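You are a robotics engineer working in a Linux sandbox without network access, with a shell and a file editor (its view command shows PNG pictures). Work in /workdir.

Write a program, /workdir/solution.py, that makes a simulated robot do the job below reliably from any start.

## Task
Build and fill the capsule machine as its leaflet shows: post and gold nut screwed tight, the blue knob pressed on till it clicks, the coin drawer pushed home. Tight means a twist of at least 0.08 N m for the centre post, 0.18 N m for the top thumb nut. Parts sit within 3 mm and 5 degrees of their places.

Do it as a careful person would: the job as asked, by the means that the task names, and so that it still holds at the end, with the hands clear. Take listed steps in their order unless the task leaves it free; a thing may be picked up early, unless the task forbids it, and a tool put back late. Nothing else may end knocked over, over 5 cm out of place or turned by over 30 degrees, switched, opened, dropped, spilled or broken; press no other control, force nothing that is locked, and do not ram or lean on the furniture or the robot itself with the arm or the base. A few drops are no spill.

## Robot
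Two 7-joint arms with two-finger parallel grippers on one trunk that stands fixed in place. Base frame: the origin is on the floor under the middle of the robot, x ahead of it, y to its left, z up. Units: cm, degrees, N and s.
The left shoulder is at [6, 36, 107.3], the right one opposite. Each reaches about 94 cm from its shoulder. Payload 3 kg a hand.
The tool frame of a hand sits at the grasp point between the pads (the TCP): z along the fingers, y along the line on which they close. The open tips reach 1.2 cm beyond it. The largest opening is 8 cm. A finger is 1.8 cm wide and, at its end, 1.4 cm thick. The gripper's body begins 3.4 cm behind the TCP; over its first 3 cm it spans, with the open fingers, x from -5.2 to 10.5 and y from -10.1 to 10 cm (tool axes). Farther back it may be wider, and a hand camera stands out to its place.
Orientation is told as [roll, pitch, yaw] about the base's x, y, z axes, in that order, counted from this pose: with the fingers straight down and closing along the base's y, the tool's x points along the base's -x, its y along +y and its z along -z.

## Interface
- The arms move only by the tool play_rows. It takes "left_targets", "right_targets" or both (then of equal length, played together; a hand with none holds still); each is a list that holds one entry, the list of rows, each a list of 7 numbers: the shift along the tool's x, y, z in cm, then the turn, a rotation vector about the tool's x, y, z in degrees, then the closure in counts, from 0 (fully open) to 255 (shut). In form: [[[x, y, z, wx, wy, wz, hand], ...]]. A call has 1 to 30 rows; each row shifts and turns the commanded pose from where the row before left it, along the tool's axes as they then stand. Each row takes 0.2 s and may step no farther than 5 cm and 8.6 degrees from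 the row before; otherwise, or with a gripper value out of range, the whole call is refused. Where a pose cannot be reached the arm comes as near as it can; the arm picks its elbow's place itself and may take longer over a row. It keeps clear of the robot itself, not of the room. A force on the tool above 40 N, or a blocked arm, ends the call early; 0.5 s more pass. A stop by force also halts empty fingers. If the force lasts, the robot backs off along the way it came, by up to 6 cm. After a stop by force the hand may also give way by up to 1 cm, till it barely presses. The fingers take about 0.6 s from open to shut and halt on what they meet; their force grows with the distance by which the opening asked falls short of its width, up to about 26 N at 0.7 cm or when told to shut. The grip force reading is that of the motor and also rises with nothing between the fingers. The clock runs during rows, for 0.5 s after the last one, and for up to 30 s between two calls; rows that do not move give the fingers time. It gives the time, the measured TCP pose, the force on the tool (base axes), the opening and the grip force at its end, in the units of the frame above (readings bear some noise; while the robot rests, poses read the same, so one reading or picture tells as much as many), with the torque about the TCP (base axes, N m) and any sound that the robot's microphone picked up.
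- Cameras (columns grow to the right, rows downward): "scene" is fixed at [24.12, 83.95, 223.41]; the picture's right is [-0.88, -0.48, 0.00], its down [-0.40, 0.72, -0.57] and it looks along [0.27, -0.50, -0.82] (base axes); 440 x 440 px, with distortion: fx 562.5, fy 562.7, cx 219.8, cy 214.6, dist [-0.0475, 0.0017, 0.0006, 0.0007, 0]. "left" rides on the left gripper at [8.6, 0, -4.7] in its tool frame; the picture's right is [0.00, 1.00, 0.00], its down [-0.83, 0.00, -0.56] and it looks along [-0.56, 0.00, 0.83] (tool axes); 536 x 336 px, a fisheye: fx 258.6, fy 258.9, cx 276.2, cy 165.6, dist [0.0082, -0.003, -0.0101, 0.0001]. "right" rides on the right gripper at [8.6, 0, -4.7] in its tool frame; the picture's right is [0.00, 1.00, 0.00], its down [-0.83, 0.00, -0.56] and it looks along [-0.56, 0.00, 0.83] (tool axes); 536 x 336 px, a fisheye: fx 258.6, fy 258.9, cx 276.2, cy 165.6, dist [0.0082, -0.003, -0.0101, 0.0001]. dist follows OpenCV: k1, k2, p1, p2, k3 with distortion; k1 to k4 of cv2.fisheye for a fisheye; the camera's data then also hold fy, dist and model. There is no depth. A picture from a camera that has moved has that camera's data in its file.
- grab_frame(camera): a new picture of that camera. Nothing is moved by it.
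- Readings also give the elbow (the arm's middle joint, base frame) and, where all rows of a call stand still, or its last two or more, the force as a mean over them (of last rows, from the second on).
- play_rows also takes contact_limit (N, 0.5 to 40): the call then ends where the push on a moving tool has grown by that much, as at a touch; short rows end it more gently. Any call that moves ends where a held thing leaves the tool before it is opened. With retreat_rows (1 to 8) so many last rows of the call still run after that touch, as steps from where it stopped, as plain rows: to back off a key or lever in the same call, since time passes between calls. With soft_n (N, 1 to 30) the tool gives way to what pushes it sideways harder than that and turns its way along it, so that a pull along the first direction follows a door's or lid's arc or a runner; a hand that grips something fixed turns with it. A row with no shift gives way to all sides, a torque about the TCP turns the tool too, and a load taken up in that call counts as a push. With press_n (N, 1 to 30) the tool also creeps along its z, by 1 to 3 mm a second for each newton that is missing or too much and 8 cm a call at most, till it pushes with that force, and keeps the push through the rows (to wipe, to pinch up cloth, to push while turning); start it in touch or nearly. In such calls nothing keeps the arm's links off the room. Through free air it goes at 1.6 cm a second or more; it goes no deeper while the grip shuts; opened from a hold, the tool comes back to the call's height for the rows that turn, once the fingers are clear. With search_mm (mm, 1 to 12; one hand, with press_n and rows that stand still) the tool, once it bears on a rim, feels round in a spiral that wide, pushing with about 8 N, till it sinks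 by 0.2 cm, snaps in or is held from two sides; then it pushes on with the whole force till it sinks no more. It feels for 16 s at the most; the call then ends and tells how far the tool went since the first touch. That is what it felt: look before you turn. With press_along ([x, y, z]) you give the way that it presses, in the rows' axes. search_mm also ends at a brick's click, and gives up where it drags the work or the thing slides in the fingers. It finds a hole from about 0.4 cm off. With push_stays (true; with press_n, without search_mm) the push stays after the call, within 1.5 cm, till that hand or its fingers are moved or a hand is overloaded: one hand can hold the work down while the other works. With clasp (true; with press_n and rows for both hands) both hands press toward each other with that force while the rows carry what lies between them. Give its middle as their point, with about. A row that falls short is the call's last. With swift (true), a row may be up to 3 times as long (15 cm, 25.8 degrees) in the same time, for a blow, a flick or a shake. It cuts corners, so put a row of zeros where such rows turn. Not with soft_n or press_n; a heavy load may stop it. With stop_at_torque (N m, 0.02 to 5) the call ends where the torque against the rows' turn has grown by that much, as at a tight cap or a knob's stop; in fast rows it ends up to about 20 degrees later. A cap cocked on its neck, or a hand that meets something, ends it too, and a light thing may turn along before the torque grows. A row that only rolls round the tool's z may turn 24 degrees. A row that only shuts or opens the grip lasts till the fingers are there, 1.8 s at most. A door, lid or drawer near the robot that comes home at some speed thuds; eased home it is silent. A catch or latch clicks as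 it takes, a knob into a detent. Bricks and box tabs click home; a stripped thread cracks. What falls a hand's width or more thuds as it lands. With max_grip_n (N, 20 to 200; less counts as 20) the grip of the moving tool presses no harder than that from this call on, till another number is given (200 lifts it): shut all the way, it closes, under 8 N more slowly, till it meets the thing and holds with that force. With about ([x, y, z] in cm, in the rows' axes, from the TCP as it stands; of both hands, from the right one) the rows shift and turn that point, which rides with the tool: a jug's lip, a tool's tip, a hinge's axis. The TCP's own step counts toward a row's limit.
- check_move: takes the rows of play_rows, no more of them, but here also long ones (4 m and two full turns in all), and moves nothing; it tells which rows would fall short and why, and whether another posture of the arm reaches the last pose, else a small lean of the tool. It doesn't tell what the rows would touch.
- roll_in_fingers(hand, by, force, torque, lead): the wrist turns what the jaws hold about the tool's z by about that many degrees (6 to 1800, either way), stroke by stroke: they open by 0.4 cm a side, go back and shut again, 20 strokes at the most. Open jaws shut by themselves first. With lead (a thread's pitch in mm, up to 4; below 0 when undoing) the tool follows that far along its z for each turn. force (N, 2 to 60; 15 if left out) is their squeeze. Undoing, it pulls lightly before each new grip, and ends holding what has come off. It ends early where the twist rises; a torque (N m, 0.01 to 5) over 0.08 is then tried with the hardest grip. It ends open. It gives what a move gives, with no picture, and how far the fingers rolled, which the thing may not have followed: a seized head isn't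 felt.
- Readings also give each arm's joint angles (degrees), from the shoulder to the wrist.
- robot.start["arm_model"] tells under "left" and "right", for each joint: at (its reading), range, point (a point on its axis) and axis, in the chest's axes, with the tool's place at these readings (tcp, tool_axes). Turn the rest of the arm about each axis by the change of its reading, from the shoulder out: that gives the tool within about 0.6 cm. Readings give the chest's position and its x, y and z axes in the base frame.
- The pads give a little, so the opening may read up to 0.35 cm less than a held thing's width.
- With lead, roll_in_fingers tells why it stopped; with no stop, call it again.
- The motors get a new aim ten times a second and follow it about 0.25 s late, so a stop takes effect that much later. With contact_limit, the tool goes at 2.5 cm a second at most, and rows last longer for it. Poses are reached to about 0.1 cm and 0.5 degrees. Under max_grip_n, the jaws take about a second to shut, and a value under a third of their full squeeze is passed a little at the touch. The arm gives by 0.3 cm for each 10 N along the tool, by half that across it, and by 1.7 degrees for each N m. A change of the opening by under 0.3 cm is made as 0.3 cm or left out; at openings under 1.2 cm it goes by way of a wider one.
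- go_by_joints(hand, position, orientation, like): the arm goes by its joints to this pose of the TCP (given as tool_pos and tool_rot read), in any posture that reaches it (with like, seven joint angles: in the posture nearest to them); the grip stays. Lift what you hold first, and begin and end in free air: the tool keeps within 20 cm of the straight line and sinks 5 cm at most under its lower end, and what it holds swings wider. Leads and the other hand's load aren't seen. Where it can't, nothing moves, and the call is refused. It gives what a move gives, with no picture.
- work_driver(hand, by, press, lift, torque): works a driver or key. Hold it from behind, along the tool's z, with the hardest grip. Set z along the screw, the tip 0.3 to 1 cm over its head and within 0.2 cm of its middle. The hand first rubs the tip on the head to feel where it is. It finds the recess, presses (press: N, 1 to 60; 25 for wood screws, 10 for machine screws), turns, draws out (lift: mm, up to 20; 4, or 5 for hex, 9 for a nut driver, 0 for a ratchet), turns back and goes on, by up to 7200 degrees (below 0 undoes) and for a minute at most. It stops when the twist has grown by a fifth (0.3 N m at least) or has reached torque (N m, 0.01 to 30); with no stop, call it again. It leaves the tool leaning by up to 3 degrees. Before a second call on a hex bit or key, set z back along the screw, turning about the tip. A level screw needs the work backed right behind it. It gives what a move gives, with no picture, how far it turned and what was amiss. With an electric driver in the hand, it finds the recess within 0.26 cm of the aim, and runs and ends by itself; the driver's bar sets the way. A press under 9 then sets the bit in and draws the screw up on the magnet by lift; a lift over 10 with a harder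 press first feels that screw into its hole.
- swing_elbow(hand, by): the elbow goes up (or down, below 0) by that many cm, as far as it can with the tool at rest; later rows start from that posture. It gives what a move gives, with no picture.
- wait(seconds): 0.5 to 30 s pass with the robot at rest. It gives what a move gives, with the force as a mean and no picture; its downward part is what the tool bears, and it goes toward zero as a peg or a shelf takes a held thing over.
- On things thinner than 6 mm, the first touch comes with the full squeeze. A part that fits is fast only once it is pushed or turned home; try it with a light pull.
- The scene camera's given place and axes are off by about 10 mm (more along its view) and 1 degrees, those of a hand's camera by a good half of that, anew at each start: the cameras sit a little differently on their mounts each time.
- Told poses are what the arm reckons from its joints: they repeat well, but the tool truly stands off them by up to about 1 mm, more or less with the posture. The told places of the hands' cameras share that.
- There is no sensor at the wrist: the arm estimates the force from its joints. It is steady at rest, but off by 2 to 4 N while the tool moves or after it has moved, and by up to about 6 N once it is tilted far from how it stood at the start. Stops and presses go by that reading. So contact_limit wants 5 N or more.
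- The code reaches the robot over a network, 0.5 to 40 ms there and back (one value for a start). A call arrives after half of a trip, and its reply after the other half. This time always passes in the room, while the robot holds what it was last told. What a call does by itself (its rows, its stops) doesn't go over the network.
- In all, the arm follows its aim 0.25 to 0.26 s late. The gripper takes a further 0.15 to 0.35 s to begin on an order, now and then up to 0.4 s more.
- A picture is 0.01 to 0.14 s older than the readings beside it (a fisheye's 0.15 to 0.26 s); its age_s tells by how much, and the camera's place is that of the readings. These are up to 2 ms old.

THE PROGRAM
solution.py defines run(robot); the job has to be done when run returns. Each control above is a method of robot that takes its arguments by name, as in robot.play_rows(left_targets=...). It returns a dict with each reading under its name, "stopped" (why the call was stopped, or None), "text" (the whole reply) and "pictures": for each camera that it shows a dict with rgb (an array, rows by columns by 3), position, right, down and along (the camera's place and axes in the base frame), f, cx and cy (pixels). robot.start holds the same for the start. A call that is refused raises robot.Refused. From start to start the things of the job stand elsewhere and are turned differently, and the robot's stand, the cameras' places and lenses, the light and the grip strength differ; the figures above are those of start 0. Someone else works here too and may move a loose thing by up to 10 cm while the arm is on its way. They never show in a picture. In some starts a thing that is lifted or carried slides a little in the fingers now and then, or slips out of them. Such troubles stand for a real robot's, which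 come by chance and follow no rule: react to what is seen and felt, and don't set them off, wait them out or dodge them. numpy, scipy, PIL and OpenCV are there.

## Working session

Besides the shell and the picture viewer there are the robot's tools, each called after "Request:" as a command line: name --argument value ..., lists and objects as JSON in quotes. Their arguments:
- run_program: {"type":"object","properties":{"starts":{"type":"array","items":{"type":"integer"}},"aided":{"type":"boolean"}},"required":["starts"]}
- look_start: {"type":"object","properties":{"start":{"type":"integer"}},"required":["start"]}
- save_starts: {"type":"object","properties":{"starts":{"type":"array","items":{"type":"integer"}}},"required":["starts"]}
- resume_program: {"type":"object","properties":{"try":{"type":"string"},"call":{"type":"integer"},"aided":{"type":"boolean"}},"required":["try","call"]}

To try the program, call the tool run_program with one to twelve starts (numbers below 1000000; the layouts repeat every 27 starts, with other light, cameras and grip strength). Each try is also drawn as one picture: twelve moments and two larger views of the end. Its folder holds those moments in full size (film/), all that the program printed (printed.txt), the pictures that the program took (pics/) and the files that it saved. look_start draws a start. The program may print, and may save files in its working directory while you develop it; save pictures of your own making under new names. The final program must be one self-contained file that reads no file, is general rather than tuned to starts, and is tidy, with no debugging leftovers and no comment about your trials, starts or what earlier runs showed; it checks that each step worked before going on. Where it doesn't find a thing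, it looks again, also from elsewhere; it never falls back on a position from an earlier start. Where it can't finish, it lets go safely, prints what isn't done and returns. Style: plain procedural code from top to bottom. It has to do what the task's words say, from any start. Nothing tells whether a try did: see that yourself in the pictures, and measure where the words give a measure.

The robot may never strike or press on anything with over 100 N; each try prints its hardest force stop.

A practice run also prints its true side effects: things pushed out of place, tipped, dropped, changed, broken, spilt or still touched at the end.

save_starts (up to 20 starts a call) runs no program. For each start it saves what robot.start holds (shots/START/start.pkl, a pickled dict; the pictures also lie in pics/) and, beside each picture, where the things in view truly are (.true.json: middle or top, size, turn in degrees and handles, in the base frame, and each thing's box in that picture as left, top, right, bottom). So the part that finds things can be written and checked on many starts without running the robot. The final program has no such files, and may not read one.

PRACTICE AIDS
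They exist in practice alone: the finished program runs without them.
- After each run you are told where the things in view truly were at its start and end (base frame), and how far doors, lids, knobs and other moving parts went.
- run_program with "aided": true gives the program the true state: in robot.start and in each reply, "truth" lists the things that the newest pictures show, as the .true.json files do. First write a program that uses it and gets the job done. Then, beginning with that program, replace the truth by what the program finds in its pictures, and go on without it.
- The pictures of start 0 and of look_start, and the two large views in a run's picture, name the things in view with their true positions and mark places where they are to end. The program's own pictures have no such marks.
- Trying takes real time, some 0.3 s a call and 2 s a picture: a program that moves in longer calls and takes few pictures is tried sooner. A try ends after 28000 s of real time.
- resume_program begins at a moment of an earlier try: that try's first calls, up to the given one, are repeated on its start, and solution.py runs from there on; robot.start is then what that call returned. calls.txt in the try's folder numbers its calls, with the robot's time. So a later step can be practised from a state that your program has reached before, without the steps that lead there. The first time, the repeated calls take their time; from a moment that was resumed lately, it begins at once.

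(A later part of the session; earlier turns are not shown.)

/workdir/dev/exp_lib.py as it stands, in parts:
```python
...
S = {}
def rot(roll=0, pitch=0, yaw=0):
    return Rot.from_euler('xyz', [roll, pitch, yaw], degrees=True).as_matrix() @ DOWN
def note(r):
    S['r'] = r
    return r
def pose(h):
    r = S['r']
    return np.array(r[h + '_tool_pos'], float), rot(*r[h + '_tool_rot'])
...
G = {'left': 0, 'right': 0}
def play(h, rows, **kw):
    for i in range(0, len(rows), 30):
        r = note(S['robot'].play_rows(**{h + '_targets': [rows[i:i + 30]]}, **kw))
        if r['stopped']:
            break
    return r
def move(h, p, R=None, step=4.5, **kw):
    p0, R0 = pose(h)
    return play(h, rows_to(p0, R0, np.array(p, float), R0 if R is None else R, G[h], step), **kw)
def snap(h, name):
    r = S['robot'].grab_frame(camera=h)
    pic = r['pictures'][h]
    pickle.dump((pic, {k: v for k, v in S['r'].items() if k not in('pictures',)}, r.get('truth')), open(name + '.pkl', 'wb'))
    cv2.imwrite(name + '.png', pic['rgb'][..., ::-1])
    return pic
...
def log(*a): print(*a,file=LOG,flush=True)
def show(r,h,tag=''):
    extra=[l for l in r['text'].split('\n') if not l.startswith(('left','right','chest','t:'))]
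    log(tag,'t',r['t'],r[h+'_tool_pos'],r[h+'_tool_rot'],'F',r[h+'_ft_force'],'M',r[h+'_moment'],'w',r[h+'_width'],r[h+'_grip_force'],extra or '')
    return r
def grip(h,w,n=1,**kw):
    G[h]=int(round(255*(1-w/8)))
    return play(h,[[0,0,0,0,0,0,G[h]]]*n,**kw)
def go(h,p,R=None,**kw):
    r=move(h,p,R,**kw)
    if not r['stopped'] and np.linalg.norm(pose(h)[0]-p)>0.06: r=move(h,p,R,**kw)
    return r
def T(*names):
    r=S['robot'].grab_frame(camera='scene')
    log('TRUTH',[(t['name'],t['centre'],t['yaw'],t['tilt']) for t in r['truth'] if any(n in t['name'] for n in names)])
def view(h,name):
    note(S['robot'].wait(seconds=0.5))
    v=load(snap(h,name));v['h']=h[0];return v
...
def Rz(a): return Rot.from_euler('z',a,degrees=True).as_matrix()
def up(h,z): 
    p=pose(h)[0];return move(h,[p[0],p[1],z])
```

View /workdir/pics/m.png

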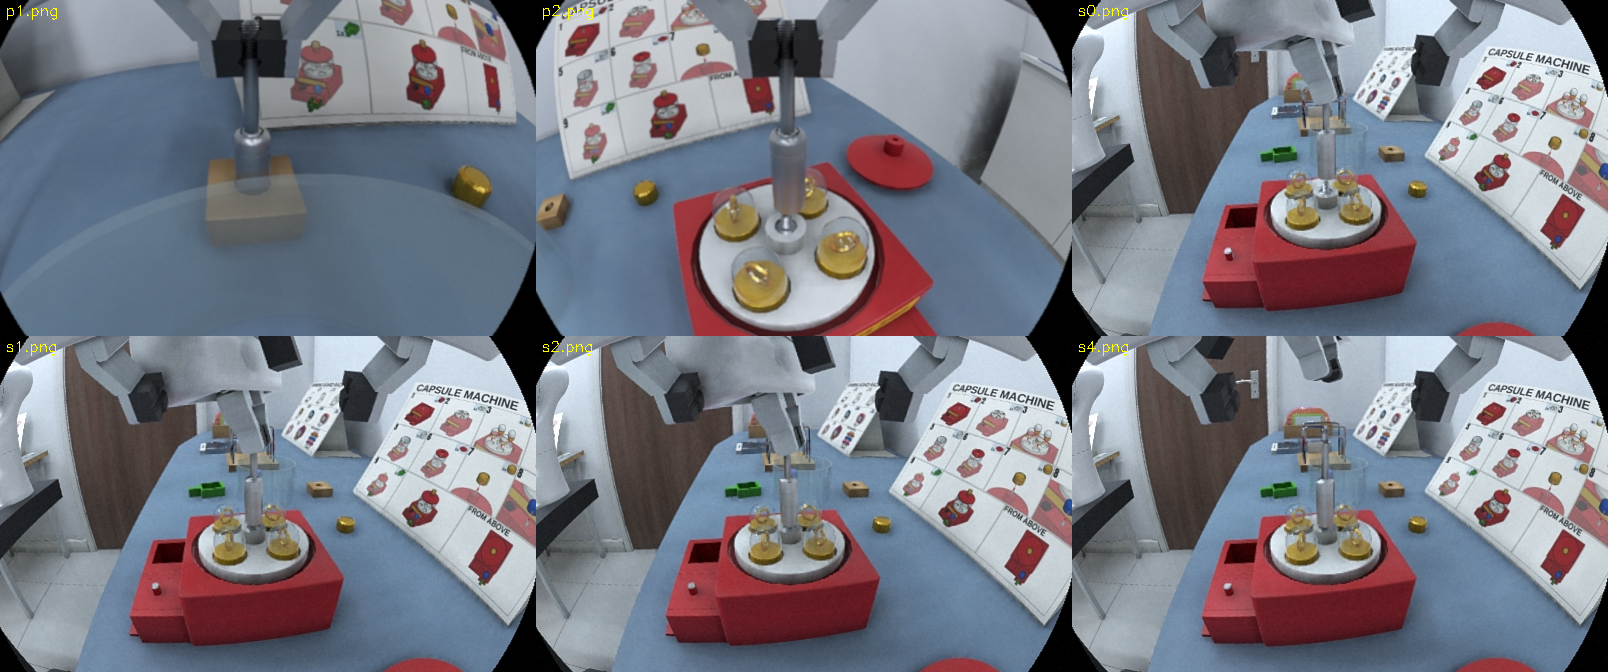

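```bash
cd /workdir/dev; cat > e1.py <<'EOF'
def TT():
    r=S['robot'].grab_frame(camera='scene')
    log('TRUTH',[(t['name'],t['centre'],t['yaw'],t['tilt'],t['foot_top_z']) for t in r['truth'] if any(n in t['name'] for n in ('centre post','base'))])
def run(robot):
    S['robot'] = robot; note(robot.start)
    G['right']=0;G['left']=175
    move('right',[62,-28,100],rot(0,0,0))
    h='left'
    go(h,[72.2,-3.1,95],rot(0,0,0));show(go(h,[72.2,-3.1,90.0],step=0.5,contact_limit=8),h)
    snap(h,'p0');TT()
    for i in range(6):
        r=show(note(robot.roll_in_fingers(hand=h,by=360,force=15,torque=0.11,lead=1)),h,'roll');TT();snap(h,'q%d'%i)
        if r['stopped']: break
    log(r['text']);log(list(r.keys()))
EOF
cat exp_lib.py e1.py > ../solution.py
```

```text
(no output)
```

Request:
resume_program --try "008_start0" --call 143 --aided true

```text
start 0: the program ran to its end; ended at 338 s after 25 calls; force stops 0; side effects: none; picture: runs/009_start0/film.png
truly, at the start (base frame, cm): capsule machine base middle [75.0, -6.2, 78.8], turned -84.0 degrees; capsule wheel middle [71.7, 11.0, 75.2], turned -80.0 degrees; ring capsule middle [70.4, -18.9, 75.7], turned 118.0 degrees; ring capsule middle [72.0, -26.1, 75.7], turned -157.0 degrees; ring capsule middle [59.6, -16.2, 75.7], turned 82.0 degrees; ring capsule middle [64.6, -19.3, 75.7], turned 154.0 degrees; hopper tube middle [78.6, 23.7, 77.6], turned -91.0 degrees; hopper lid middle [82.6, -22.2, 75.9], turned -96.0 degrees; coin drawer middle [66.7, 26.6, 74.9], turned -80.0 degrees; centre post middle [90.3, 23.6, 78.9], turned -92.0 degrees; top thumb nut middle [88.9, 8.4, 74.9], turned -67.0 degrees; turn knob middle [78.5, 36.0, 74.9], turned -74.0 degrees; tall wire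 hoop middle [79.0, 42.6, 80.3], turned 0.0 degrees; low wire hoop middle [79.0, 46.1, 78.5], turned 0.0 degrees; tall wire hoop middle [79.0, 50.2, 80.3], turned 0.0 degrees
truly, at the end (base frame, cm): capsule machine base middle [69.0, -3.1, 78.8], turned -91.0 degrees; capsule wheel middle [72.2, -3.0, 81.2], turned -91.0 degrees; ring capsule middle [74.6, -0.7, 82.1], turned 160.0 degrees; ring capsule middle [69.7, -5.4, 82.1], turned -112.0 degrees; ring capsule middle [69.8, -0.6, 82.1], turned 36.0 degrees; ring capsule middle [74.5, -5.5, 82.1], turned 109.0 degrees; hopper tube middle [78.6, 23.7, 77.6], turned -91.0 degrees; hopper lid middle [82.6, -22.2, 75.9], turned -96.0 degrees; coin drawer middle [66.7, 26.6, 74.9], turned -80.0 degrees; centre post middle [72.2, -3.1, 87.0], turned -83.0 degrees; top thumb nut middle [88.9, 8.4, 74.9], turned -67.0 degrees; turn knob middle [78.5, 36.0, 74.9], turned -74.0 degrees; post holder middle [90.3, 23.5, 75.0], turned -91.0 degrees; capsule machine leaflet middle [108.6, 2.2, 87.3], turned -88.0 degrees
```

```bash
cd /workdir; cd $(ls -d runs/* | tail -1); sed 's/stops so far[^N]*N//; s/; the commanded pose.*//' log.txt | grep -v '^right'| cut -c1-500; tail -1 calls.txt
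```

```text
 t 168.8 [72.24, -3.12, 90.04] [0.1, 0.2, 0.1] F [-0.2, 0.8, 1.2] M [0.0, -0.12, 0.21] w 2.55 0.2 ['']
TRUTH [('capsule machine base', [69.0, -3.0, 78.8], -90.0, 0, [74.0, 83.5]), ('centre post', [72.1, -3.0, 87.3], -90.0, 0, [82.9, 91.7])]
roll t 188.1 [72.14, -3.07, 90.04] [-0.2, -0.1, 179.6] F [-0.9, 1.9, 0.6] M [-0.19, -0.05, -0.03] w 1.25 0.0 ['', 'fingers rolled: 360.0', 'strokes: 3']
TRUTH [('capsule machine base', [69.0, -3.0, 78.8], -91.0, 0, [74.0, 83.5]), ('centre post', [72.2, -3.1, 87.2], -84.0, 0, [82.8, 91.6])]
roll t 214.9 [72.1, -3.07, 90.0] [-0.4, -0.4, 179.9] F [-0.2, 0.3, 0.1] M [0.05, 0.06, 0.03] w 1.25 0.0 ['', 'fingers rolled: 360.0', 'strokes: 3']
TRUTH [('capsule machine base', [69.0, -3.0, 78.8], -91.0, 0, [74.0, 83.5]), ('centre post', [72.2, -3.1, 87.1], -80.0, 0, [82.7, 91.5])]
roll t 241.9 [72.09, -3.06, 89.87] [-0.6, -0.4, 179.9] F [-0.6, 1.9, 1.1] M [-0.09, -0.11, -0.05] w 1.25 0.1 ['', 'fingers rolled: 360.0', 'strokes: 3']
TRUTH [('capsule machine base', [69.0, -3.0, 78.8], -91.0, 0, [74.0, 83.5]), ('centre post', [72.1, -3.1, 87.0], -78.0, 0, [82.6, 91.4])]
roll t 270.8 [72.05, -3.04, 89.86] [-0.5, -0.3, 179.4] F [-0.8, 0.0, 0.8] M [-0.04, -0.01, -0.04] w 1.25 0.1 ['', 'fingers rolled: 360.0', 'strokes: 3']
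TRUTH [('capsule machine base', [69.0, -3.0, 78.8], -91.0, 0, [74.0, 83.5]), ('centre post', [72.2, -3.1, 87.0], -83.0, 0, [82.6, 91.4])]
roll t 300.0 [72.03, -3.1, 89.87] [-0.5, -0.3, 179.4] F [-0.2, 0.7, -0.6] M [0.04, -0.07, 0.02] w 1.25 0.0 ['', 'fingers rolled: 360.0', 'strokes: 3']
TRUTH [('capsule machine base', [69.0, -3.0, 78.8], -91.0, 0, [74.0, 83.5]), ('centre post', [72.1, -3.1, 87.0], -83.0, 0, [82.6, 91.4])]
roll t 338.2 [71.98, -3.07, 89.95] [-0.4, 0.1, -179.8] F [-1.5, 1.2, 0.4] M [-0.1, -0.2, 0.07] w 1.25 0.0 ['', 'fingers rolled: 360.0', 'strokes: 5']
TRUTH [('capsule machine base', [69.0, -3.1, 78.8], -91.0, 0, [74.0, 83.5]), ('centre post', [72.2, -3.1, 87.0], -83.0, 0, [82.6, 91.4])]
t: 338.2
left_tool_pos: [71.98, -3.07, 89.95]
left_tool_rot: [-0.4, 0.1, -179.8]
left_ft_force: [-1.5, 1.2, 0.4]
left_mean force: [-1.94, 1.21, 0.37]
left_moment: [-0.1, -0.2, 0.07]
left_width: 1.25
left_grip_force: 0.0
left_joint angles: [14.4, 54.9, 26.8, 64.2, -24.3, 66.1, -138.8]
left_elbow: [34.18, 24.9, 119.4]
chest position: [0.02, 0.01, 107.3]
chest axes: [[1.0, 0.0, 0.0], [0.0, 1.0, 0.0], [0.0, 0.0, 1.0]]

fingers rolled: 360.0
strokes: 5
['stopped', 'text', 't', 'left_tool_pos', 'left_tool_rot', 'left_ft_force', 'left_mean force', 'left_moment', 'left_width', 'left_grip_force', 'left_joint angles', 'left_elbow', 'right_tool_pos', 'right_tool_rot', 'right_ft_force', 'right_mean force', 'right_moment', 'right_width', 'right_grip_force', 'right_joint angles', 'right_elbow', 'chest position', 'chest axes', 'stops so far', 'fingers rolled', 'strokes', 'truth', 'pictures']
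168 338.2 s grab_frame
```

```bash
cd /workdir/dev; cat ../runs/009_start0/calls.txt | tail -22 | head -14; cat > e1.py <<'EOF'
def TT():
    r=S['robot'].grab_frame(camera='scene')
    log('TRUTH',[(t['name'],t['centre'],t['yaw'],t['tilt'],t['foot_top_z']) for t in r['truth'] if any(n in t['name'] for n in ('centre post','base'))])
def run(robot):
    S['robot'] = robot; note(robot.start)
    G['right']=0;G['left']=175
    h='left'
    for f,t,b in ((60,0.09,720),(60,0.09,120),(60,0.11,120),(60,0.13,120),(60,0.16,120)):
        r=show(note(robot.roll_in_fingers(hand=h,by=b,force=f,torque=t,lead=1)),h,'roll %s %s'%(f,t));TT();log(r['stopped'])
EOF
cat exp_lib.py e1.py > ../solution.py
```

```text
147 168.1 s play_rows
148 168.8 s play_rows
149 168.8 s grab_frame
150 168.8 s grab_frame
151 188.1 s roll_in_fingers
152 188.1 s grab_frame
153 188.1 s grab_frame
154 214.9 s roll_in_fingers
155 214.9 s grab_frame
156 215.0 s grab_frame
157 241.9 s roll_in_fingers
158 241.9 s grab_frame
159 241.9 s grab_frame
160 270.8 s roll_in_fingers
```

Request:
resume_program --try "009_start0" --call 156 --aided true

```text
start 0: the program ran to its end; ended at 359 s after 10 calls; force stops 0; side effects: none; picture: runs/010_start0/film.png
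truly, at the start (base frame, cm): capsule machine base middle [75.0, -6.2, 78.8], turned -84.0 degrees; capsule wheel middle [71.7, 11.0, 75.2], turned -80.0 degrees; ring capsule middle [70.4, -18.9, 75.7], turned 118.0 degrees; ring capsule middle [72.0, -26.1, 75.7], turned -157.0 degrees; ring capsule middle [59.6, -16.2, 75.7], turned 82.0 degrees; ring capsule middle [64.6, -19.3, 75.7], turned 154.0 degrees; hopper tube middle [78.6, 23.7, 77.6], turned -91.0 degrees; hopper lid middle [82.6, -22.2, 75.9], turned -96.0 degrees; coin drawer middle [66.7, 26.6, 74.9], turned -80.0 degrees; centre post middle [90.3, 23.6, 78.9], turned -92.0 degrees; top thumb nut middle [88.9, 8.4, 74.9], turned -67.0 degrees; turn knob middle [78.5, 36.0, 74.9], turned -74.0 degrees; tall wire hoop middle [79.0, 42.6, 80.3], turned 0.0 degrees; low wire hoop middle [79.0, 46.1, 78.5], turned 0.0 degrees; tall wire hoop middle [79.0, 50.2, 80.3], turned 0.0 degrees
truly, at the end (base frame, cm): capsule machine base middle [69.0, -2.9, 78.8], turned -90.0 degrees; capsule wheel middle [72.1, -2.9, 81.2], turned -91.0 degrees; ring capsule middle [74.5, -0.6, 82.1], turned 161.0 degrees; ring capsule middle [69.7, -5.3, 82.1], turned -112.0 degrees; ring capsule middle [69.8, -0.5, 82.1], turned 37.0 degrees; ring capsule middle [74.5, -5.3, 82.1], turned 109.0 degrees; hopper tube middle [78.6, 23.7, 77.6], turned -91.0 degrees; hopper lid middle [82.6, -22.2, 75.9], turned -96.0 degrees; coin drawer middle [66.7, 26.6, 74.9], turned -80.0 degrees; centre post middle [72.1, -3.0, 87.0], turned -83.0 degrees; top thumb nut middle [88.9, 8.4, 74.9], turned -67.0 degrees; turn knob middle [78.5, 36.0, 74.9], turned -74.0 degrees; post holder middle [90.3, 23.5, 75.0], turned -91.0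 degrees; capsule machine leaflet middle [108.6, 2.2, 87.3], turned -88.0 degrees
```

```bash
cd /workdir; cd $(ls -d runs/* | tail -1); sed 's/stops so far[^N]*N//; s/; the commanded pose.*//' log.txt | grep -v '^right'| cut -c1-500; tail -1 calls.txt
```

```text
roll 60 0.09 t 289.3 [72.17, -3.01, 89.99] [-0.4, 0.1, -109.1] F [-0.5, 2.2, 1.4] M [-0.18, -0.01, 0.07] w 1.25 0.0 ['', 'fingers rolled: 651.0', 'strokes: 8']
TRUTH [('capsule machine base', [69.0, -3.0, 78.8], -91.0, 0, [74.0, 83.5]), ('centre post', [72.2, -3.1, 87.0], -83.0, 0, [82.6, 91.4])]
None
roll 60 0.09 t 299.5 [72.1, -3.03, 89.94] [0.1, -0.6, 131.0] F [-0.1, 0.2, 0.1] M [0.17, 0.0, -0.01] w 1.25 0.1 ['', 'fingers rolled: 120.0', 'strokes: 2']
TRUTH [('capsule machine base', [69.0, -3.0, 78.8], -91.0, 0, [74.0, 83.5]), ('centre post', [72.2, -3.1, 87.0], -83.0, 0, [82.6, 91.4])]
None
roll 60 0.11 t 321.3 [72.11, -2.94, 89.96] [0.1, -0.3, 130.8] F [-0.9, 0.3, 0.7] M [0.04, -0.08, -0.05] w 1.25 0.1 ['', 'fingers rolled: 120.0', 'strokes: 2']
TRUTH [('capsule machine base', [69.0, -3.0, 78.8], -90.0, 0, [74.0, 83.5]), ('centre post', [72.1, -3.0, 87.0], -83.0, 0, [82.6, 91.4])]
None
roll 60 0.13 t 343.4 [72.15, -2.95, 90.01] [0.0, -0.1, 130.5] F [-0.6, 1.8, 0.4] M [-0.14, -0.06, -0.08] w 1.25 0.1 ['', 'fingers rolled: 120.0', 'strokes: 2']
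TRUTH [('capsule machine base', [69.0, -2.9, 78.8], -90.0, 0, [74.0, 83.5]), ('centre post', [72.1, -3.0, 87.0], -83.0, 0, [82.6, 91.4])]
None
roll 60 0.16 t 359.2 [72.06, -2.89, 90.02] [-0.1, 0.0, 130.5] F [-1.4, 0.7, 0.2] M [-0.01, -0.24, -0.03] w 1.25 0.0 ['', 'fingers rolled: 120.0', 'strokes: 2']
TRUTH [('capsule machine base', [69.0, -2.9, 78.8], -90.0, 0, [74.0, 83.5]), ('centre post', [72.1, -3.0, 87.0], -83.0, 0, [82.6, 91.4])]
None
166 359.2 s grab_frame
```

```bash
cd /workdir/dev; cat > e1.py <<'EOF'
def mz(h,n=12):
    m=[note(S['robot'].wait(seconds=0.5))[h+'_moment'][2] for i in range(n)]
    return '%.3f +- %.3f'%(np.mean(m),np.std(m))
def turn(h,a,n,**kw):
    return play(h,[[0,0,0,0,0,a/n,G[h]]]*n,**kw)
def run(robot):
    S['robot'] = robot; note(robot.start)
    h='left'
    G['right']=0;grip(h,2.0)
    log('rest',mz(h))
    turn(h,-60,4);log('free -',mz(h))
    turn(h,15,5);log('free +',mz(h))
    turn(h,15,5);log('free +',mz(h))
    turn(h,-15,5);log('free -',mz(h))
    for t in (0.02,0.05,0.08):
        r=turn(h,20,10,stop_at_torque=t);log('free',t,r['stopped'],r[h+'_tool_rot']);turn(h,-20,2);turn(h,3,1)
    show(grip(h,0),h);log('gripped',mz(h))
    for i in range(2):
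        turn(h,10,5);log('held +',mz(h))
    for t in (0.03,0.05,0.07,0.09,0.12):
        grip(h,2);turn(h,-23,2);turn(h,3,1);grip(h,0)
        r=turn(h,20,10,stop_at_torque=t);log('held',t,r['stopped'],r[h+'_tool_rot'],mz(h,6))
    T('centre post')
    r=note(robot.roll_in_fingers(hand=h,by=200,force=60,torque=0.05,lead=1));log(r['text'])
EOF
cat exp_lib.py e1.py > ../solution.py
```

```text
(no output)
```

Request:
resume_program --try "010_start0" --call 166 --aided true

```text
start 0: the program ran to its end; ended at 550 s after 170 calls; force stops 0; side effects: none; picture: runs/011_start0/film.png
truly, at the start (base frame, cm): capsule machine base middle [75.0, -6.2, 78.8], turned -84.0 degrees; capsule wheel middle [71.7, 11.0, 75.2], turned -80.0 degrees; ring capsule middle [70.4, -18.9, 75.7], turned 118.0 degrees; ring capsule middle [72.0, -26.1, 75.7], turned -157.0 degrees; ring capsule middle [59.6, -16.2, 75.7], turned 82.0 degrees; ring capsule middle [64.6, -19.3, 75.7], turned 154.0 degrees; hopper tube middle [78.6, 23.7, 77.6], turned -91.0 degrees; hopper lid middle [82.6, -22.2, 75.9], turned -96.0 degrees; coin drawer middle [66.7, 26.6, 74.9], turned -80.0 degrees; centre post middle [90.3, 23.6, 78.9], turned -92.0 degrees; top thumb nut middle [88.9, 8.4, 74.9], turned -67.0 degrees; turn knob middle [78.5, 36.0, 74.9], turned -74.0 degrees; tall wire hoop middle [79.0, 42.6, 80.3], turned 0.0 degrees; low wire hoop middle [79.0, 46.1, 78.5], turned 0.0 degrees; tall wire hoop middle [79.0, 50.2, 80.3], turned 0.0 degrees
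truly, at the end (base frame, cm): capsule machine base middle [69.0, -2.9, 78.8], turned -90.0 degrees; capsule wheel middle [72.2, -2.9, 81.2], turned -91.0 degrees; ring capsule middle [74.5, -0.6, 82.1], turned 161.0 degrees; ring capsule middle [69.7, -5.2, 82.1], turned -112.0 degrees; ring capsule middle [69.8, -0.5, 82.1], turned 37.0 degrees; ring capsule middle [74.5, -5.3, 82.1], turned 110.0 degrees; hopper tube middle [78.6, 23.7, 77.6], turned -91.0 degrees; hopper lid middle [82.6, -22.2, 75.9], turned -96.0 degrees; coin drawer middle [66.7, 26.6, 74.9], turned -80.0 degrees; centre post middle [72.1, -2.9, 87.0], turned -83.0 degrees; top thumb nut middle [88.9, 8.4, 74.9], turned -67.0 degrees; turn knob middle [78.5, 36.0, 74.9], turned -74.0 degrees; post holder middle [90.3, 23.5, 75.0], turned -91.0 degrees; capsule machine leaflet middle [108.6, 2.2, 87.3], turned -88.0 degrees
```

```bash
cd /workdir; cd $(ls -d runs/* | tail -1); sed 's/stops so far[^N]*N//; s/; the commanded pose[^[]*//' log.txt | grep -v '^right'| cut -c1-300; tail -1 calls.txt
```

```text
rest -0.019 +- 0.005
free - 0.097 +- 0.005
free + 0.063 +- 0.006
free + 0.142 +- 0.006
free - 0.078 +- 0.004
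free 0.02 stopped in row 10 (left hand): the torque grew by the amount asked[-0.1, 0.1, 159.7]
free 0.05 None [-0.1, 0.2, 156.7]
free 0.08 None [-0.2, 0.2, 153.6]
 t 439.7 [72.07, -2.91, 90.02] [-0.1, 0.1, 170.8] F [-0.6, -0.1, -0.3] M [-0.07, -0.04, 0.12] w 0.52 25.9 ['']
gripped 0.123 +- 0.009
held + 0.134 +- 0.005
held + 0.099 +- 0.009
held 0.03 stopped in row 3 (left hand): the torque grew by the amount asked[0.0, 0.1, 169.4] -0.002 +- 0.009
held 0.05 None [0.0, 0.1, 169.5] -0.135 +- 0.005
held 0.07 stopped in row 3 (left hand): the torque grew by the amount asked[0.0, -0.1, -172.5] 0.023 +- 0.005
held 0.09 stopped in row 5 (left hand): the torque grew by the amount asked[0.0, -0.1, -161.9] 0.055 +- 0.008
held 0.12 None [-0.1, -0.1, -161.6] 0.000 +- 0.006
TRUTH [('centre post', [72.1, -2.9, 87.0], -83.0, 0)]
t: 550.1
left_tool_pos: [71.96, -2.96, 90.14]
left_tool_rot: [0.0, 0.0, -170.3]
left_ft_force: [-1.6, 1.1, -0.8]
left_mean force: [-1.62, 1.21, -0.85]
left_moment: [-0.03, -0.13, 0.1]
left_width: 1.25
left_grip_force: 0.2
left_joint angles: [15.4, 54.0, 24.6, 64.8, -21.7, 65.5, -130.4]
left_elbow: [34.0, 24.69, 119.8]
chest position: [0.02, 0.01, 107.3]
chest axes: [[1.0, 0.0, 0.0], [0.0, 1.0, 0.0], [0.0, 0.0, 1.0]]

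fingers rolled: 2.0
strokes: 2
stopped: the twist at the wrist rose to the torque asked for
336 550.1 s roll_in_fingers
```

```bash
cd /workdir/dev; cat > e1.py <<'EOF'
def roll(h,by,f,t,lead=1):
    t0=S['r']['t']
    r=note(S['robot'].roll_in_fingers(hand=h,by=by,force=f,torque=t,lead=lead))
    log('roll',f,t,round(r['t']-t0,1),r['text'].split('fingers rolled')[1].replace('\n',' | '),r[h+'_tool_rot'],r['stopped'])
def run(robot):
    S['robot'] = robot; note(robot.start)
    h='left'
    for t in (0.06,0.07,0.075,0.08,0.085,0.09,0.06,0.07,0.075,0.08,0.085):
        roll(h,60,60,t)
    T('centre post')
    G[h]=200;up(h,96)
    for t in (0.02,0.03,0.05,0.05): roll(h,100,60,t)
EOF
cat exp_lib.py e1.py > ../solution.py
```

```text
(no output)
```

Request:
resume_program --try "010_start0" --call 166 --aided true

```text
start 0: the program ran to its end; ended at 563 s after 17 calls; force stops 0; side effects: none; picture: runs/012_start0/film.png
truly, at the start (base frame, cm): capsule machine base middle [75.0, -6.2, 78.8], turned -84.0 degrees; capsule wheel middle [71.7, 11.0, 75.2], turned -80.0 degrees; ring capsule middle [70.4, -18.9, 75.7], turned 118.0 degrees; ring capsule middle [72.0, -26.1, 75.7], turned -157.0 degrees; ring capsule middle [59.6, -16.2, 75.7], turned 82.0 degrees; ring capsule middle [64.6, -19.3, 75.7], turned 154.0 degrees; hopper tube middle [78.6, 23.7, 77.6], turned -91.0 degrees; hopper lid middle [82.6, -22.2, 75.9], turned -96.0 degrees; coin drawer middle [66.7, 26.6, 74.9], turned -80.0 degrees; centre post middle [90.3, 23.6, 78.9], turned -92.0 degrees; top thumb nut middle [88.9, 8.4, 74.9], turned -67.0 degrees; turn knob middle [78.5, 36.0, 74.9], turned -74.0 degrees; tall wire hoop middle [79.0, 42.6, 80.3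], turned 0.0 degrees; low wire hoop middle [79.0, 46.1, 78.5], turned 0.0 degrees; tall wire hoop middle [79.0, 50.2, 80.3], turned 0.0 degrees
truly, at the end (base frame, cm): capsule machine base middle [69.0, -2.8, 78.8], turned -90.0 degrees; capsule wheel middle [72.1, -2.8, 81.2], turned -90.0 degrees; ring capsule middle [74.5, -0.4, 82.1], turned 161.0 degrees; ring capsule middle [69.7, -5.2, 82.1], turned -112.0 degrees; ring capsule middle [69.8, -0.5, 82.1], turned 37.0 degrees; ring capsule middle [74.5, -5.2, 82.1], turned 110.0 degrees; hopper tube middle [78.6, 23.7, 77.6], turned -91.0 degrees; hopper lid middle [82.6, -22.2, 75.9], turned -96.0 degrees; coin drawer middle [66.7, 26.6, 74.9], turned -80.0 degrees; centre post middle [72.1, -2.8, 87.0], turned -82.0 degrees; top thumb nut middle [88.9, 8.4, 74.9], turned -67.0 degrees; turn knob middle [78.5, 36.0, 74.9], turned -74.0 degrees; post holder middle [90.3, 23.5, 75.0], turned -91.0 degrees; capsule machine leaflet middle [108.6, 2.2, 87.3], turned -88.0 degrees
```

```bash
cd /workdir; cd $(ls -d runs/* | tail -1); sed 's/stops so far[^N]*N//; s/; the commanded pose[^[]*//' log.txt | grep -v '^right'| cut -c1-300; tail -1 calls.txt
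```

```text
roll 60 0.06 15.6 : 60.0 | strokes: 1 [-0.1, 0.2, 131.7] None
roll 60 0.07 15.3 : 60.0 | strokes: 1 [-0.2, -0.1, 126.9] None
roll 60 0.075 15.9 : 60.0 | strokes: 1 [0.0, -0.1, 128.0] None
roll 60 0.08 14.4 : 60.0 | strokes: 1 [-0.1, 0.0, 129.0] None
roll 60 0.085 15.7 : 60.0 | strokes: 1 [-0.1, -0.1, 130.1] None
roll 60 0.09 14.4 : 60.0 | strokes: 1 [-0.2, 0.0, 131.1] None
roll 60 0.06 24.8 : 60.0 | strokes: 2 [0.0, 0.4, 157.7] None
roll 60 0.07 23.8 : 60.0 | strokes: 3 [0.0, 0.2, 159.7] None
roll 60 0.075 24.1 : 60.0 | strokes: 3 [-0.1, 0.2, 161.6] None
roll 60 0.08 15.3 : 60.0 | strokes: 2 [-0.1, 0.1, 162.6] None
roll 60 0.085 15.1 : 60.0 | strokes: 2 [0.1, 0.3, 163.6] None
TRUTH [('centre post', [72.1, -2.8, 87.0], -82.0, 0)]
roll 60 0.02 2.3 : 0.0 | strokes: 0 | stopped: the jaws are shut, and hold nothing [0.1, 0.3, 163.6] the jaws are shut, and hold nothing
roll 60 0.03 2.0 : 0.0 | strokes: 0 | stopped: the jaws are shut, and hold nothing [0.1, 0.3, 163.6] the jaws are shut, and hold nothing
roll 60 0.05 2.0 : 0.0 | strokes: 0 | stopped: the jaws are shut, and hold nothing [0.1, 0.3, 163.6] the jaws are shut, and hold nothing
roll 60 0.05 2.0 : 0.0 | strokes: 0 | stopped: the jaws are shut, and hold nothing [0.1, 0.3, 163.6] the jaws are shut, and hold nothing
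183 562.9 s roll_in_fingers
```

```bash
cd /workdir/dev; cat > e1.py <<'EOF'
def mz(h,n=3):
    m=[note(S['robot'].wait(seconds=0.5))[h+'_moment'] for i in range(n)]
    return np.mean(m,0).round(3)
def vturn(h,a,n,**kw):
    R=pose(h)[1];w=R.T@[0,0,-a/n]
    return play(h,[[0,0,0,*w.tolist(),G[h]]]*n,**kw)
def run(robot):
    S['robot'] = robot; note(robot.start)
    h='left'
    G['right']=0;grip(h,4.0)
    P=np.array([72.15,-2.9,85.8])
    R=Rz(-25)@rot(0,-45,0)@Rz(180)
    show(move(h,P+[-6,3,9],R),h);log(S['r']['left_joint angles'])
    show(go(h,P-4*R[:,2],R),h);show(go(h,P,R,step=0.5,contact_limit=6),h);snap(h,'a');log(S['r']['left_joint angles'])
    robot.grab_frame(camera='scene')
    for i in range(4):
        log('open',mz(h));show(grip(h,0),h);log('shut',mz(h))
        r=vturn(h,8,4);show(r,h,'turned');log('turned',mz(h));T('centre post','base')
        grip(h,3);log('open',mz(h));
        if i%2: go(h,P,R)
    move(h,P-6*R[:,2],R);move(h,[60,20,100],R)
EOF
cat exp_lib.py e1.py > ../solution.py
```

```text
(no output)
```

Request:
resume_program --try "012_start0" --call 183 --aided true

```text
start 0: the program ran to its end; ended at 641 s after 77 calls; force stops 0; side effects: none; picture: runs/013_start0/film.png
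truly, at the start (base frame, cm): capsule machine base middle [75.0, -6.2, 78.8], turned -84.0 degrees; capsule wheel middle [71.7, 11.0, 75.2], turned -80.0 degrees; ring capsule middle [70.4, -18.9, 75.7], turned 118.0 degrees; ring capsule middle [72.0, -26.1, 75.7], turned -157.0 degrees; ring capsule middle [59.6, -16.2, 75.7], turned 82.0 degrees; ring capsule middle [64.6, -19.3, 75.7], turned 154.0 degrees; hopper tube middle [78.6, 23.7, 77.6], turned -91.0 degrees; hopper lid middle [82.6, -22.2, 75.9], turned -96.0 degrees; coin drawer middle [66.7, 26.6, 74.9], turned -80.0 degrees; centre post middle [90.3, 23.6, 78.9], turned -92.0 degrees; top thumb nut middle [88.9, 8.4, 74.9], turned -67.0 degrees; turn knob middle [78.5, 36.0, 74.9], turned -74.0 degrees; tall wire hoop middle [79.0, 42.6, 80.3], turned 0.0 degrees; low wire hoop middle [79.0, 46.1, 78.5], turned 0.0 degrees; tall wire hoop middle [79.0, 50.2, 80.3], turned 0.0 degrees
truly, at the end (base frame, cm): capsule machine base middle [69.0, -2.9, 78.8], turned -91.0 degrees; capsule wheel middle [72.1, -3.0, 81.2], turned -92.0 degrees; ring capsule middle [74.6, -0.7, 82.1], turned 160.0 degrees; ring capsule middle [69.7, -5.3, 82.1], turned -113.0 degrees; ring capsule middle [69.8, -0.6, 82.1], turned 35.0 degrees; ring capsule middle [74.4, -5.4, 82.1], turned 108.0 degrees; hopper tube middle [78.6, 23.7, 77.6], turned -91.0 degrees; hopper lid middle [82.6, -22.2, 75.9], turned -96.0 degrees; coin drawer middle [66.7, 26.6, 74.9], turned -80.0 degrees; centre post middle [72.1, -3.0, 87.0], turned -104.0 degrees; top thumb nut middle [88.9, 8.4, 74.9], turned -67.0 degrees; turn knob middle [78.5, 36.0, 74.9], turned -74.0 degrees; tall wire hoop middle [79.0, 42.6, 80.3], turned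 0.0 degrees; low wire hoop middle [79.0, 46.1, 78.5], turned 0.0 degrees; post holder middle [90.3, 23.5, 75.0], turned -91.0 degrees; tall wire hoop middle [79.0, 50.2, 80.3], turned 0.0 degrees
```

```bash
cd /workdir; cd $(ls -d runs/* | tail -1); sed 's/stops so far[^N]*N//; s/; the commanded pose[^[]*//' log.txt | grep -v '^right'| cut -c1-200; tail -1 calls.txt
```

```text
 t 566.7 [66.18, 0.15, 94.8] [0.0, 44.9, 155.1] F [-2.6, 3.1, 2.5] M [0.0, -0.2, -0.12] w 4.0 0.0 ['']
[44.2, 31.0, -24.7, 106.5, -85.1, -10.4, -87.7]
 t 567.6 [69.57, -1.66, 88.62] [-0.1, 45.0, 155.0] F [-1.3, 2.8, 1.6] M [-0.19, -0.11, -0.07] w 4.0 0.0 ['']
 t 571.4 [72.1, -2.85, 85.87] [0.0, 45.0, 155.0] F [-2.2, 2.4, 2.0] M [-0.18, -0.01, -0.15] w 4.0 0.0 ['']
[34.9, 49.4, -15.2, 86.8, -85.0, -8.2, -87.0]
open [-0.187  0.007 -0.15 ]
 t 575.5 [72.12, -2.82, 85.87] [0.0, 45.0, 155.0] F [-2.0, 2.7, 2.1] M [-0.16, 0.01, -0.16] w 1.54 26.4 ['']
shut [-0.163 -0.003 -0.167]
turned t 580.0 [72.11, -2.82, 85.86] [-0.1, 45.1, 147.3] F [-0.1, 1.8, 2.4] M [-0.12, 0.09, -0.13] w 1.54 26.0 ['']
turned [-0.143  0.097 -0.173]
TRUTH [('capsule machine base', [69.0, -2.8, 78.8], -90.0, 0), ('centre post', [72.1, -2.8, 87.0], -90.0, 0)]
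open [-0.137  0.1   -0.187]
open [-0.147  0.097 -0.19 ]
 t 591.2 [72.11, -2.83, 85.87] [-0.1, 45.1, 147.2] F [-0.7, 1.8, 1.7] M [-0.13, 0.11, -0.17] w 1.54 26.1 ['']
shut [-0.143  0.11  -0.177]
turned t 595.7 [72.13, -2.84, 85.87] [-0.3, 45.1, 139.1] F [-5.3, 3.9, 1.4] M [-0.16, -0.22, -0.09] w 1.54 26.0 ['']
turned [-0.177 -0.23  -0.137]
TRUTH [('capsule machine base', [69.0, -2.8, 78.8], -90.0, 0), ('centre post', [72.1, -2.8, 87.0], -97.0, 0)]
open [-0.103 -0.147 -0.203]
open [-0.053 -0.063 -0.14 ]
 t 608.6 [72.16, -2.87, 85.82] [-0.3, 45.0, 154.6] F [0.3, 4.5, 2.8] M [-0.06, -0.02, -0.2] w 1.51 25.6 ['']
shut [-0.047 -0.03  -0.15 ]
turned t 612.9 [72.14, -2.92, 85.81] [-0.3, 45.0, 147.2] F [-0.9, 3.5, 1.7] M [-0.05, -0.18, 0.16] w 1.51 25.8 ['']
turned [-0.047 -0.12   0.17 ]
TRUTH [('capsule machine base', [69.0, -2.9, 78.8], -91.0, 0), ('centre post', [72.1, -2.9, 87.0], -104.0, 0)]
open [-0.127 -0.083 -0.123]
open [-0.123 -0.087 -0.127]
 t 624.2 [72.14, -2.91, 85.81] [-0.3, 45.1, 146.5] F [-1.4, 3.1, 0.9] M [-0.14, -0.11, -0.1] w 1.54 25.9 ['']
shut [-0.127 -0.09  -0.07 ]
turned t 628.5 [72.14, -3.03, 85.8] [-0.3, 44.7, 139.1] F [-1.6, 0.0, 1.9] M [-0.13, -0.01, 0.2] w 1.54 25.8 ['']
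turned [-0.093 -0.023  0.1  ]
TRUTH [('capsule machine base', [69.0, -2.9, 78.8], -91.0, 0), ('centre post', [72.1, -3.0, 87.0], -105.0, 0)]
open [-0.15  -0.07  -0.023]
260 641.4 s play_rows
```

```bash
cd /workdir/dev; cat > e1.py <<'EOF'
def vturn(h,a,n,**kw):
    R=pose(h)[1];w=R.T@[0,0,-a/n]
    return play(h,[[0,0,0,*w.tolist(),G[h]]]*n,**kw)
def UP(az,t=45): return Rz(az)@rot(0,-t,0)@Rz(180)
def search(h,n=6,mm=3,d=(0,0,-1)):
    return show(play(h,[[0,0,0,0,0,0,G[h]]]*3,press_n=n,search_mm=mm,press_along=(pose(h)[1].T@d).tolist()),h,'search')
def roll(h,by,f,t,lead=1):
    t0=S['r']['t']
    r=note(S['robot'].roll_in_fingers(hand=h,by=by,force=f,torque=t,lead=lead))
    log('roll',f,t,round(r['t']-t0,1),r['text'].split('fingers rolled')[1].replace('\n',' | '),r[h+'_tool_pos'],r[h+'_tool_rot'],r['stopped']);return r
def run(robot):
    S['robot'] = robot; note(robot.start)
    h='left'
    G['right']=0;grip(h,4.0)
    B=np.array([72.15,-2.9,74]);P=B+[0,0,11.8];R=UP(-25)
    move(h,P+[-6,3,9],R);go(h,P-4*R[:,2],R);go(h,P,R,step=1);grip(h,0);vturn(h,20,6);T('centre post');grip(h,4);move(h,P-6*R[:,2],R)
    # tube
    R=UP(-10,40);off=Rz(-10)@[0,-5.65,6.6];t=np.array([78.65,23.65,74])
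    move(h,[66,3,97]);move(h,t+off+[0,0,10],R);view(h,'t0');grip(h,2.5);go(h,t+off+[0,0,3]);view(h,'t1');show(go(h,t+off,step=1),h);show(grip(h,0),h,'tube');view(h,'t2');T('tube')
    move(h,t+off+[0,0,18.5]);R=UP(-28,40);off=Rz(-28)@[0,-5.65,6.6];move(h,B+off+[0,0,18.5],R);view(h,'t3');go(h,B+off+[0,0,11],R);go(h,B+off+[0,0,7.5],R);view(h,'t4');T('tube','base')
    show(move(h,B+off+[0,0,5.7],step=0.3,contact_limit=6),h,'down')
    if pose(h)[0][2]>74+12.85: search(h)
    grip(h,1.6);move(h,pose(h)[0]+[0,0,9]);view(h,'t5');T('tube','base');move(h,[62,25,98],UP(-10))
    # lid
    h='right';c=np.array([82.58,-22.23,74]);move(h,c+[0,0,12],rot(0,0,10));grip(h,4.5);go(h,c+[0,0,3.55]);show(grip(h,0),h,'lid');view(h,'d0')
    move(h,c+[-3,0,22.5]);go(h,B+[0,0,21.6],rot(0,0,20));view(h,'d1');T('lid')
    show(move(h,B+[0,0,15.6],step=0.5,contact_limit=6),h,'down')
    if pose(h)[0][2]>74+16.2: search(h)
    T('lid');grip(h,4.5);up(h,100);view(h,'d2');move(h,[55,-30,100],rot());T('lid','base')
    # nut
    h='left';c=np.array([88.92,8.3,74]);R=UP(-18,40)
    show(move(h,c+[-2,0.6,12],R),h);grip(h,5);view(h,'n0');show(go(h,c+[0,0,4]),h);view(h,'n1');show(go(h,c+[0,0,1.6],step=0.5,contact_limit=8),h);show(grip(h,0),h,'nut');view(h,'n2');T('nut')
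    move(h,c+[-1,3,4]);move(h,c+[-5,5,21]);go(h,B+[0,0,19.6],UP(-28,40));view(h,'n3');T('nut')
    show(move(h,B+[0,0,17.6],step=0.2,contact_limit=6),h,'down');T('nut')
    if pose(h)[0][2]>74+18.8: search(h);T('nut')
    grip(h,5);move(h,B+[0,0,25]);view(h,'n4');T('nut')
    go(h,B+[0,0,24],rot(0,0,-140));go(h,B+[0,0,18.2],step=1)
    for i in range(3):
        r=roll(h,1200,60,0.22);T('nut','base')
        if r['stopped']:break
    G[h]=100;move(h,B+[0,0,25]);view(h,'n5')
    # knob
    c=np.array([78.55,36,74]);R=UP(50,45)
    R=UP(-25,45)
    move(h,[70,25,99],rot(0,0,-90));move(h,c+[0,0,16],rot(0,0,-90));grip(h,5);go(h,c+[0,0,1.4],step=2);show(grip(h,0),h,'knob');move(h,c+[0,0,16]);c=np.array([70,14,74]);move(h,c+[0,0,16]);go(h,c+[0,0,1.45]);grip(h,5);up(h,85)
    move(h,c+[0,0,10],UP(-10));view(h,'k0');go(h,c+[0,0,1.6],step=2);show(grip(h,0),h,'knob');view(h,'k1')
    pin=B+Rz(-1)@[-9.35,-3.3,0];move(h,c+[-6,0,9]);move(h,pin+[-4,0,9],UP(-1));go(h,pin+[0,0,7.2]);view(h,'k2')
    show(move(h,pin+[0,0,5.3],step=0.2,contact_limit=6),h,'down');T('knob','base')
    for f in (8,14,20):
        show(play(h,[[0,0,0,0,0,0,G[h]]]*6,press_n=f,press_along=(pose(h)[1].T@[0,0,-1]).tolist()),h,'press');T('knob')
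    grip(h,5);move(h,pin+[-3,0,11]);view(h,'k3');T('knob','base')
    # drawer
    c=np.array([66.75,26.55,74]);hd=Rz(10)@[-2.7,0,1.6]
    move(h,c+[-4,0,12],UP(10));grip(h,3.5);view(h,'w0');go(h,c+hd,step=2);show(grip(h,0),h,'drawer');view(h,'w1')
    up(h,80);s=lambda u,z:B+Rz(-1)@[u,-3.3,z]
    move(h,s(-20,6),UP(-1));go(h,s(-18.3,2.0),step=2);view(h,'w2');T('drawer')
    show(move(h,s(-12.5,2.0),step=0.3,contact_limit=6),h,'in');T('drawer','base');view(h,'w3')
    show(move(h,s(-12,2.0),step=0.2,contact_limit=10),h,'in');T('drawer','base')
    grip(h,3.5);move(h,s(-18,8));view(h,'w4')
EOF
cat exp_lib.py e1.py > ../solution.py
```

```text
(no output)
```

Request:
resume_program --try "012_start0" --call 183 --aided true

```text
start 0: the program ran to its end; ended at 895 s after 166 calls; force stops 2, the hardest at 47 N; side effects: none; picture: runs/014_start0/film.png
truly, at the start (base frame, cm): capsule machine base middle [75.0, -6.2, 78.8], turned -84.0 degrees; capsule wheel middle [71.7, 11.0, 75.2], turned -80.0 degrees; ring capsule middle [70.4, -18.9, 75.7], turned 118.0 degrees; ring capsule middle [72.0, -26.1, 75.7], turned -157.0 degrees; ring capsule middle [59.6, -16.2, 75.7], turned 82.0 degrees; ring capsule middle [64.6, -19.3, 75.7], turned 154.0 degrees; hopper tube middle [78.6, 23.7, 77.6], turned -91.0 degrees; hopper lid middle [82.6, -22.2, 75.9], turned -96.0 degrees; coin drawer middle [66.7, 26.6, 74.9], turned -80.0 degrees; centre post middle [90.3, 23.6, 78.9], turned -92.0 degrees; top thumb nut middle [88.9, 8.4, 74.9], turned -67.0 degrees; turn knob middle [78.5, 36.0, 74.9], turned -74.0 degrees; tall wire hoop middle [79.0, 42.6, 80.3], turned 0.0 degrees; low wire hoop middle [79.0, 46.1, 78.5], turned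 0.0 degrees; tall wire hoop middle [79.0, 50.2, 80.3], turned 0.0 degrees
truly, at the end (base frame, cm): capsule machine base middle [71.9, -7.4, 78.8], turned -62.0 degrees; capsule wheel middle [74.6, -5.9, 81.2], turned -64.0 degrees; ring capsule middle [75.7, -2.7, 82.1], turned -173.0 degrees; ring capsule middle [73.4, -9.1, 82.1], turned -87.0 degrees; ring capsule middle [71.3, -4.7, 82.1], turned 63.0 degrees; ring capsule middle [77.7, -7.0, 82.1], turned 136.0 degrees; hopper tube middle [74.6, -5.9, 83.6], turned -81.0 degrees; hopper lid middle [74.7, -5.8, 88.4], turned -57.0 degrees; coin drawer middle [57.5, -6.1, 74.9], turned -91.0 degrees; centre post middle [74.6, -5.9, 87.0], turned -73.0 degrees; top thumb nut middle [74.6, -5.9, 91.3], turned -85.0 degrees; turn knob middle [78.5, 36.0, 74.9], turned -74.0 degrees
```

```bash
cd /workdir; cd $(ls -d runs/* | tail -1); sed "s/stops so far[^N]*N//; s/; the commanded pose[^[]*//; s/capsule machine //; s/ M \[[^]]*\]//; s/the force on the tool changed by as much as was asked/CONTACT/" log.txt | grep -v '^right'| cut -c1-250; tail -1 calls.txt
```

```text
TRUTH [('centre post', [72.1, -2.8, 87.0], -101.0, 0)]
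 t 586.6 [77.66, 18.17, 80.5] [0.0, 39.8, 170.2] F [-1.9, 1.9, 3.7] w 2.55 0.1 ['']
tube t 587.7 [77.66, 18.14, 80.54] [0.0, 39.8, 170.2] F [-0.3, 2.4, 3.6] w 0.32 25.5 ['']
TRUTH [('hopper tube', [78.8, 23.6, 77.6], -92.0, 0)]
TRUTH [('base', [69.0, -2.8, 78.8], -90.0, 0), ('hopper tube', [72.3, -3.1, 85.0], -111.0, 1)]
down t 598.8 [69.5, -7.93, 87.7] [-0.1, 39.7, 151.8] F [-2.0, 2.7, 3.1] w 0.32 26.1 ['', "stopped in row 4 (left hand): CONTACT
search t 602.6 [69.36, -7.8, 86.56] [0.1, 40.4, 153.2] F [-0.6, 3.3, 1.6] w 0.32 26.1 ['the left tool went since the first touch: [-0.11, 0.19, -1.07]', '', 'stopped in row 3 (left hand): it sank and bears again, or is held from two sides
TRUTH [('base', [69.0, -2.8, 78.8], -90.0, 0), ('hopper tube', [72.1, -2.9, 83.6], -109.0, 0)]
lid t 612.5 [82.55, -22.27, 77.53] [-0.1, 0.0, 10.0] F [0.5, 1.4, -0.1] w 2.49 25.9 ['']
TRUTH [('hopper lid', [72.2, -2.8, 94.0], -85.0, 0)]
down t 621.5 [72.12, -2.85, 90.03] [-0.1, 0.0, 20.4] F [0.2, 0.2, -0.7] w 2.49 25.9 ['', "stopped in row 12 (right hand): CONTACT
TRUTH [('hopper lid', [72.2, -2.8, 88.5], -85.0, 0)]
TRUTH [('base', [69.0, -2.8, 78.8], -90.0, 0), ('hopper lid', [72.2, -2.8, 88.4], -85.0, 0)]
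 t 630.4 [86.9, 9.02, 85.98] [0.0, 39.9, 162.2] F [-1.0, 3.3, 2.3] w 1.62 0.0 ['']
 t 634.7 [88.9, 8.21, 77.78] [0.0, 39.9, 161.9] F [-1.6, 1.9, 2.0] w 5.02 0.0 ['']
 t 637.9 [88.86, 8.28, 75.6] [0.0, 39.9, 161.9] F [-1.4, 2.2, 1.7] w 5.02 0.0 ['']
nut t 639.5 [88.86, 8.28, 75.59] [0.0, 39.9, 161.9] F [-1.0, 2.1, 1.5] w 2.9 25.9 ['']
TRUTH [('top thumb nut', [88.8, 8.3, 74.9], -67.0, 0)]
TRUTH [('top thumb nut', [72.1, -3.0, 93.0], -77.0, 0)]
down t 650.5 [72.12, -2.88, 92.58] [0.0, 40.1, 152.0] F [0.0, 3.0, 1.2] w 2.9 25.9 ['', "stopped in row 9 (left hand): CONTACT
TRUTH [('top thumb nut', [72.1, -2.9, 91.9], -77.0, 0)]
TRUTH [('top thumb nut', [72.1, -2.9, 91.9], -77.0, 0)]
roll 60 0.22 69.0 : 1000.0 | strokes: 7 [72.14, -2.89, 92.05] [-0.6, -0.4, 119.7] None
TRUTH [('base', [69.0, -2.9, 78.8], -90.0, 0), ('top thumb nut', [72.1, -2.9, 91.6], 4.0, 0)]
roll 60 0.22 67.1 : 890.0 | strokes: 6 [72.1, -2.86, 91.79] [-0.2, 0.2, 129.3] None
TRUTH [('base', [69.0, -2.9, 78.8], -90.0, 0), ('top thumb nut', [72.1, -2.9, 91.4], -163.0, 0)]
roll 60 0.22 39.0 : 286.0 | strokes: 4 | stopped: the twist at the wrist rose to the torque asked for [72.13, -2.85, 91.7] [0.4, 0.6, -127.8] the twist at the wrist rose to the torque asked for
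TRUTH [('base', [69.0, -2.9, 78.8], -90.0, 0), ('top thumb nut', [72.1, -2.9, 91.3], -113.0, 0)]
knob t 842.6 [79.2, 36.24, 78.16] [2.4, 3.1, -88.9] F [-0.9, 1.4, -0.9] w 0.0 20.3 ['']
knob t 857.4 [70.05, 13.95, 75.61] [-0.1, 45.0, 169.9] F [-1.9, 2.1, 2.6] w 0.0 17.9 ['']
down t 865.5 [62.74, -6.05, 80.49] [0.3, 44.8, 179.3] F [-1.3, 0.8, 1.6] w 0.0 17.8 ['', "stopped in row 7 (left hand): CONTACT
TRUTH [('base', [69.0, -2.9, 78.8], -90.0, 0), ('turn knob', [78.5, 36.0, 74.9], -74.0, 0)]
press t 867.3 [62.76, -6.06, 80.49] [0.3, 45.0, 179.3] F [-3.3, 2.9, 9.8] w 0.0 17.7 ['']
TRUTH [('turn knob', [78.5, 36.0, 74.9], -74.0, 0)]
press t 869.0 [62.76, -6.06, 80.49] [0.4, 45.1, 179.3] F [-4.0, 4.0, 13.5] w 0.0 17.7 ['']
TRUTH [('turn knob', [78.5, 36.0, 74.9], -74.0, 0)]
press t 870.7 [62.75, -6.06, 80.48] [0.4, 45.3, 179.4] F [-6.0, 6.0, 21.0] w 0.0 17.9 ['']
TRUTH [('turn knob', [78.5, 36.0, 74.9], -74.0, 0)]
TRUTH [('base', [69.0, -2.9, 78.8], -90.0, 0), ('turn knob', [78.5, 36.0, 74.9], -74.0, 0)]
drawer t 881.3 [64.13, 26.14, 76.16] [0.4, 44.7, -169.9] F [-1.7, 0.2, 3.4] w 1.13 25.4 ['']
TRUTH [('coin drawer', [56.5, -6.0, 75.0], -91.0, 1)]
in t 889.0 [53.89, -5.98, 76.21] [0.0, 44.9, 178.7] F [-1.2, 1.1, 2.7] w 1.13 25.8 ['', "stopped in row 3 (left hand): CONTACT
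TRUTH [('base', [71.0, -7.3, 78.8], -62.0, 0), ('coin drawer', [56.7, -6.0, 75.0], -91.0, 0)]
in t 892.2 [54.83, -6.11, 76.22] [0.1, 44.8, 178.8] F [-1.7, 0.8, 2.5] w 1.13 26.0 ['', "stopped in row 8 (left hand): CONTACT
TRUTH [('base', [71.9, -7.4, 78.8], -62.0, 0), ('coin drawer', [57.6, -6.2, 75.0], -91.0, 0)]
349 895.4 s grab_frame
```

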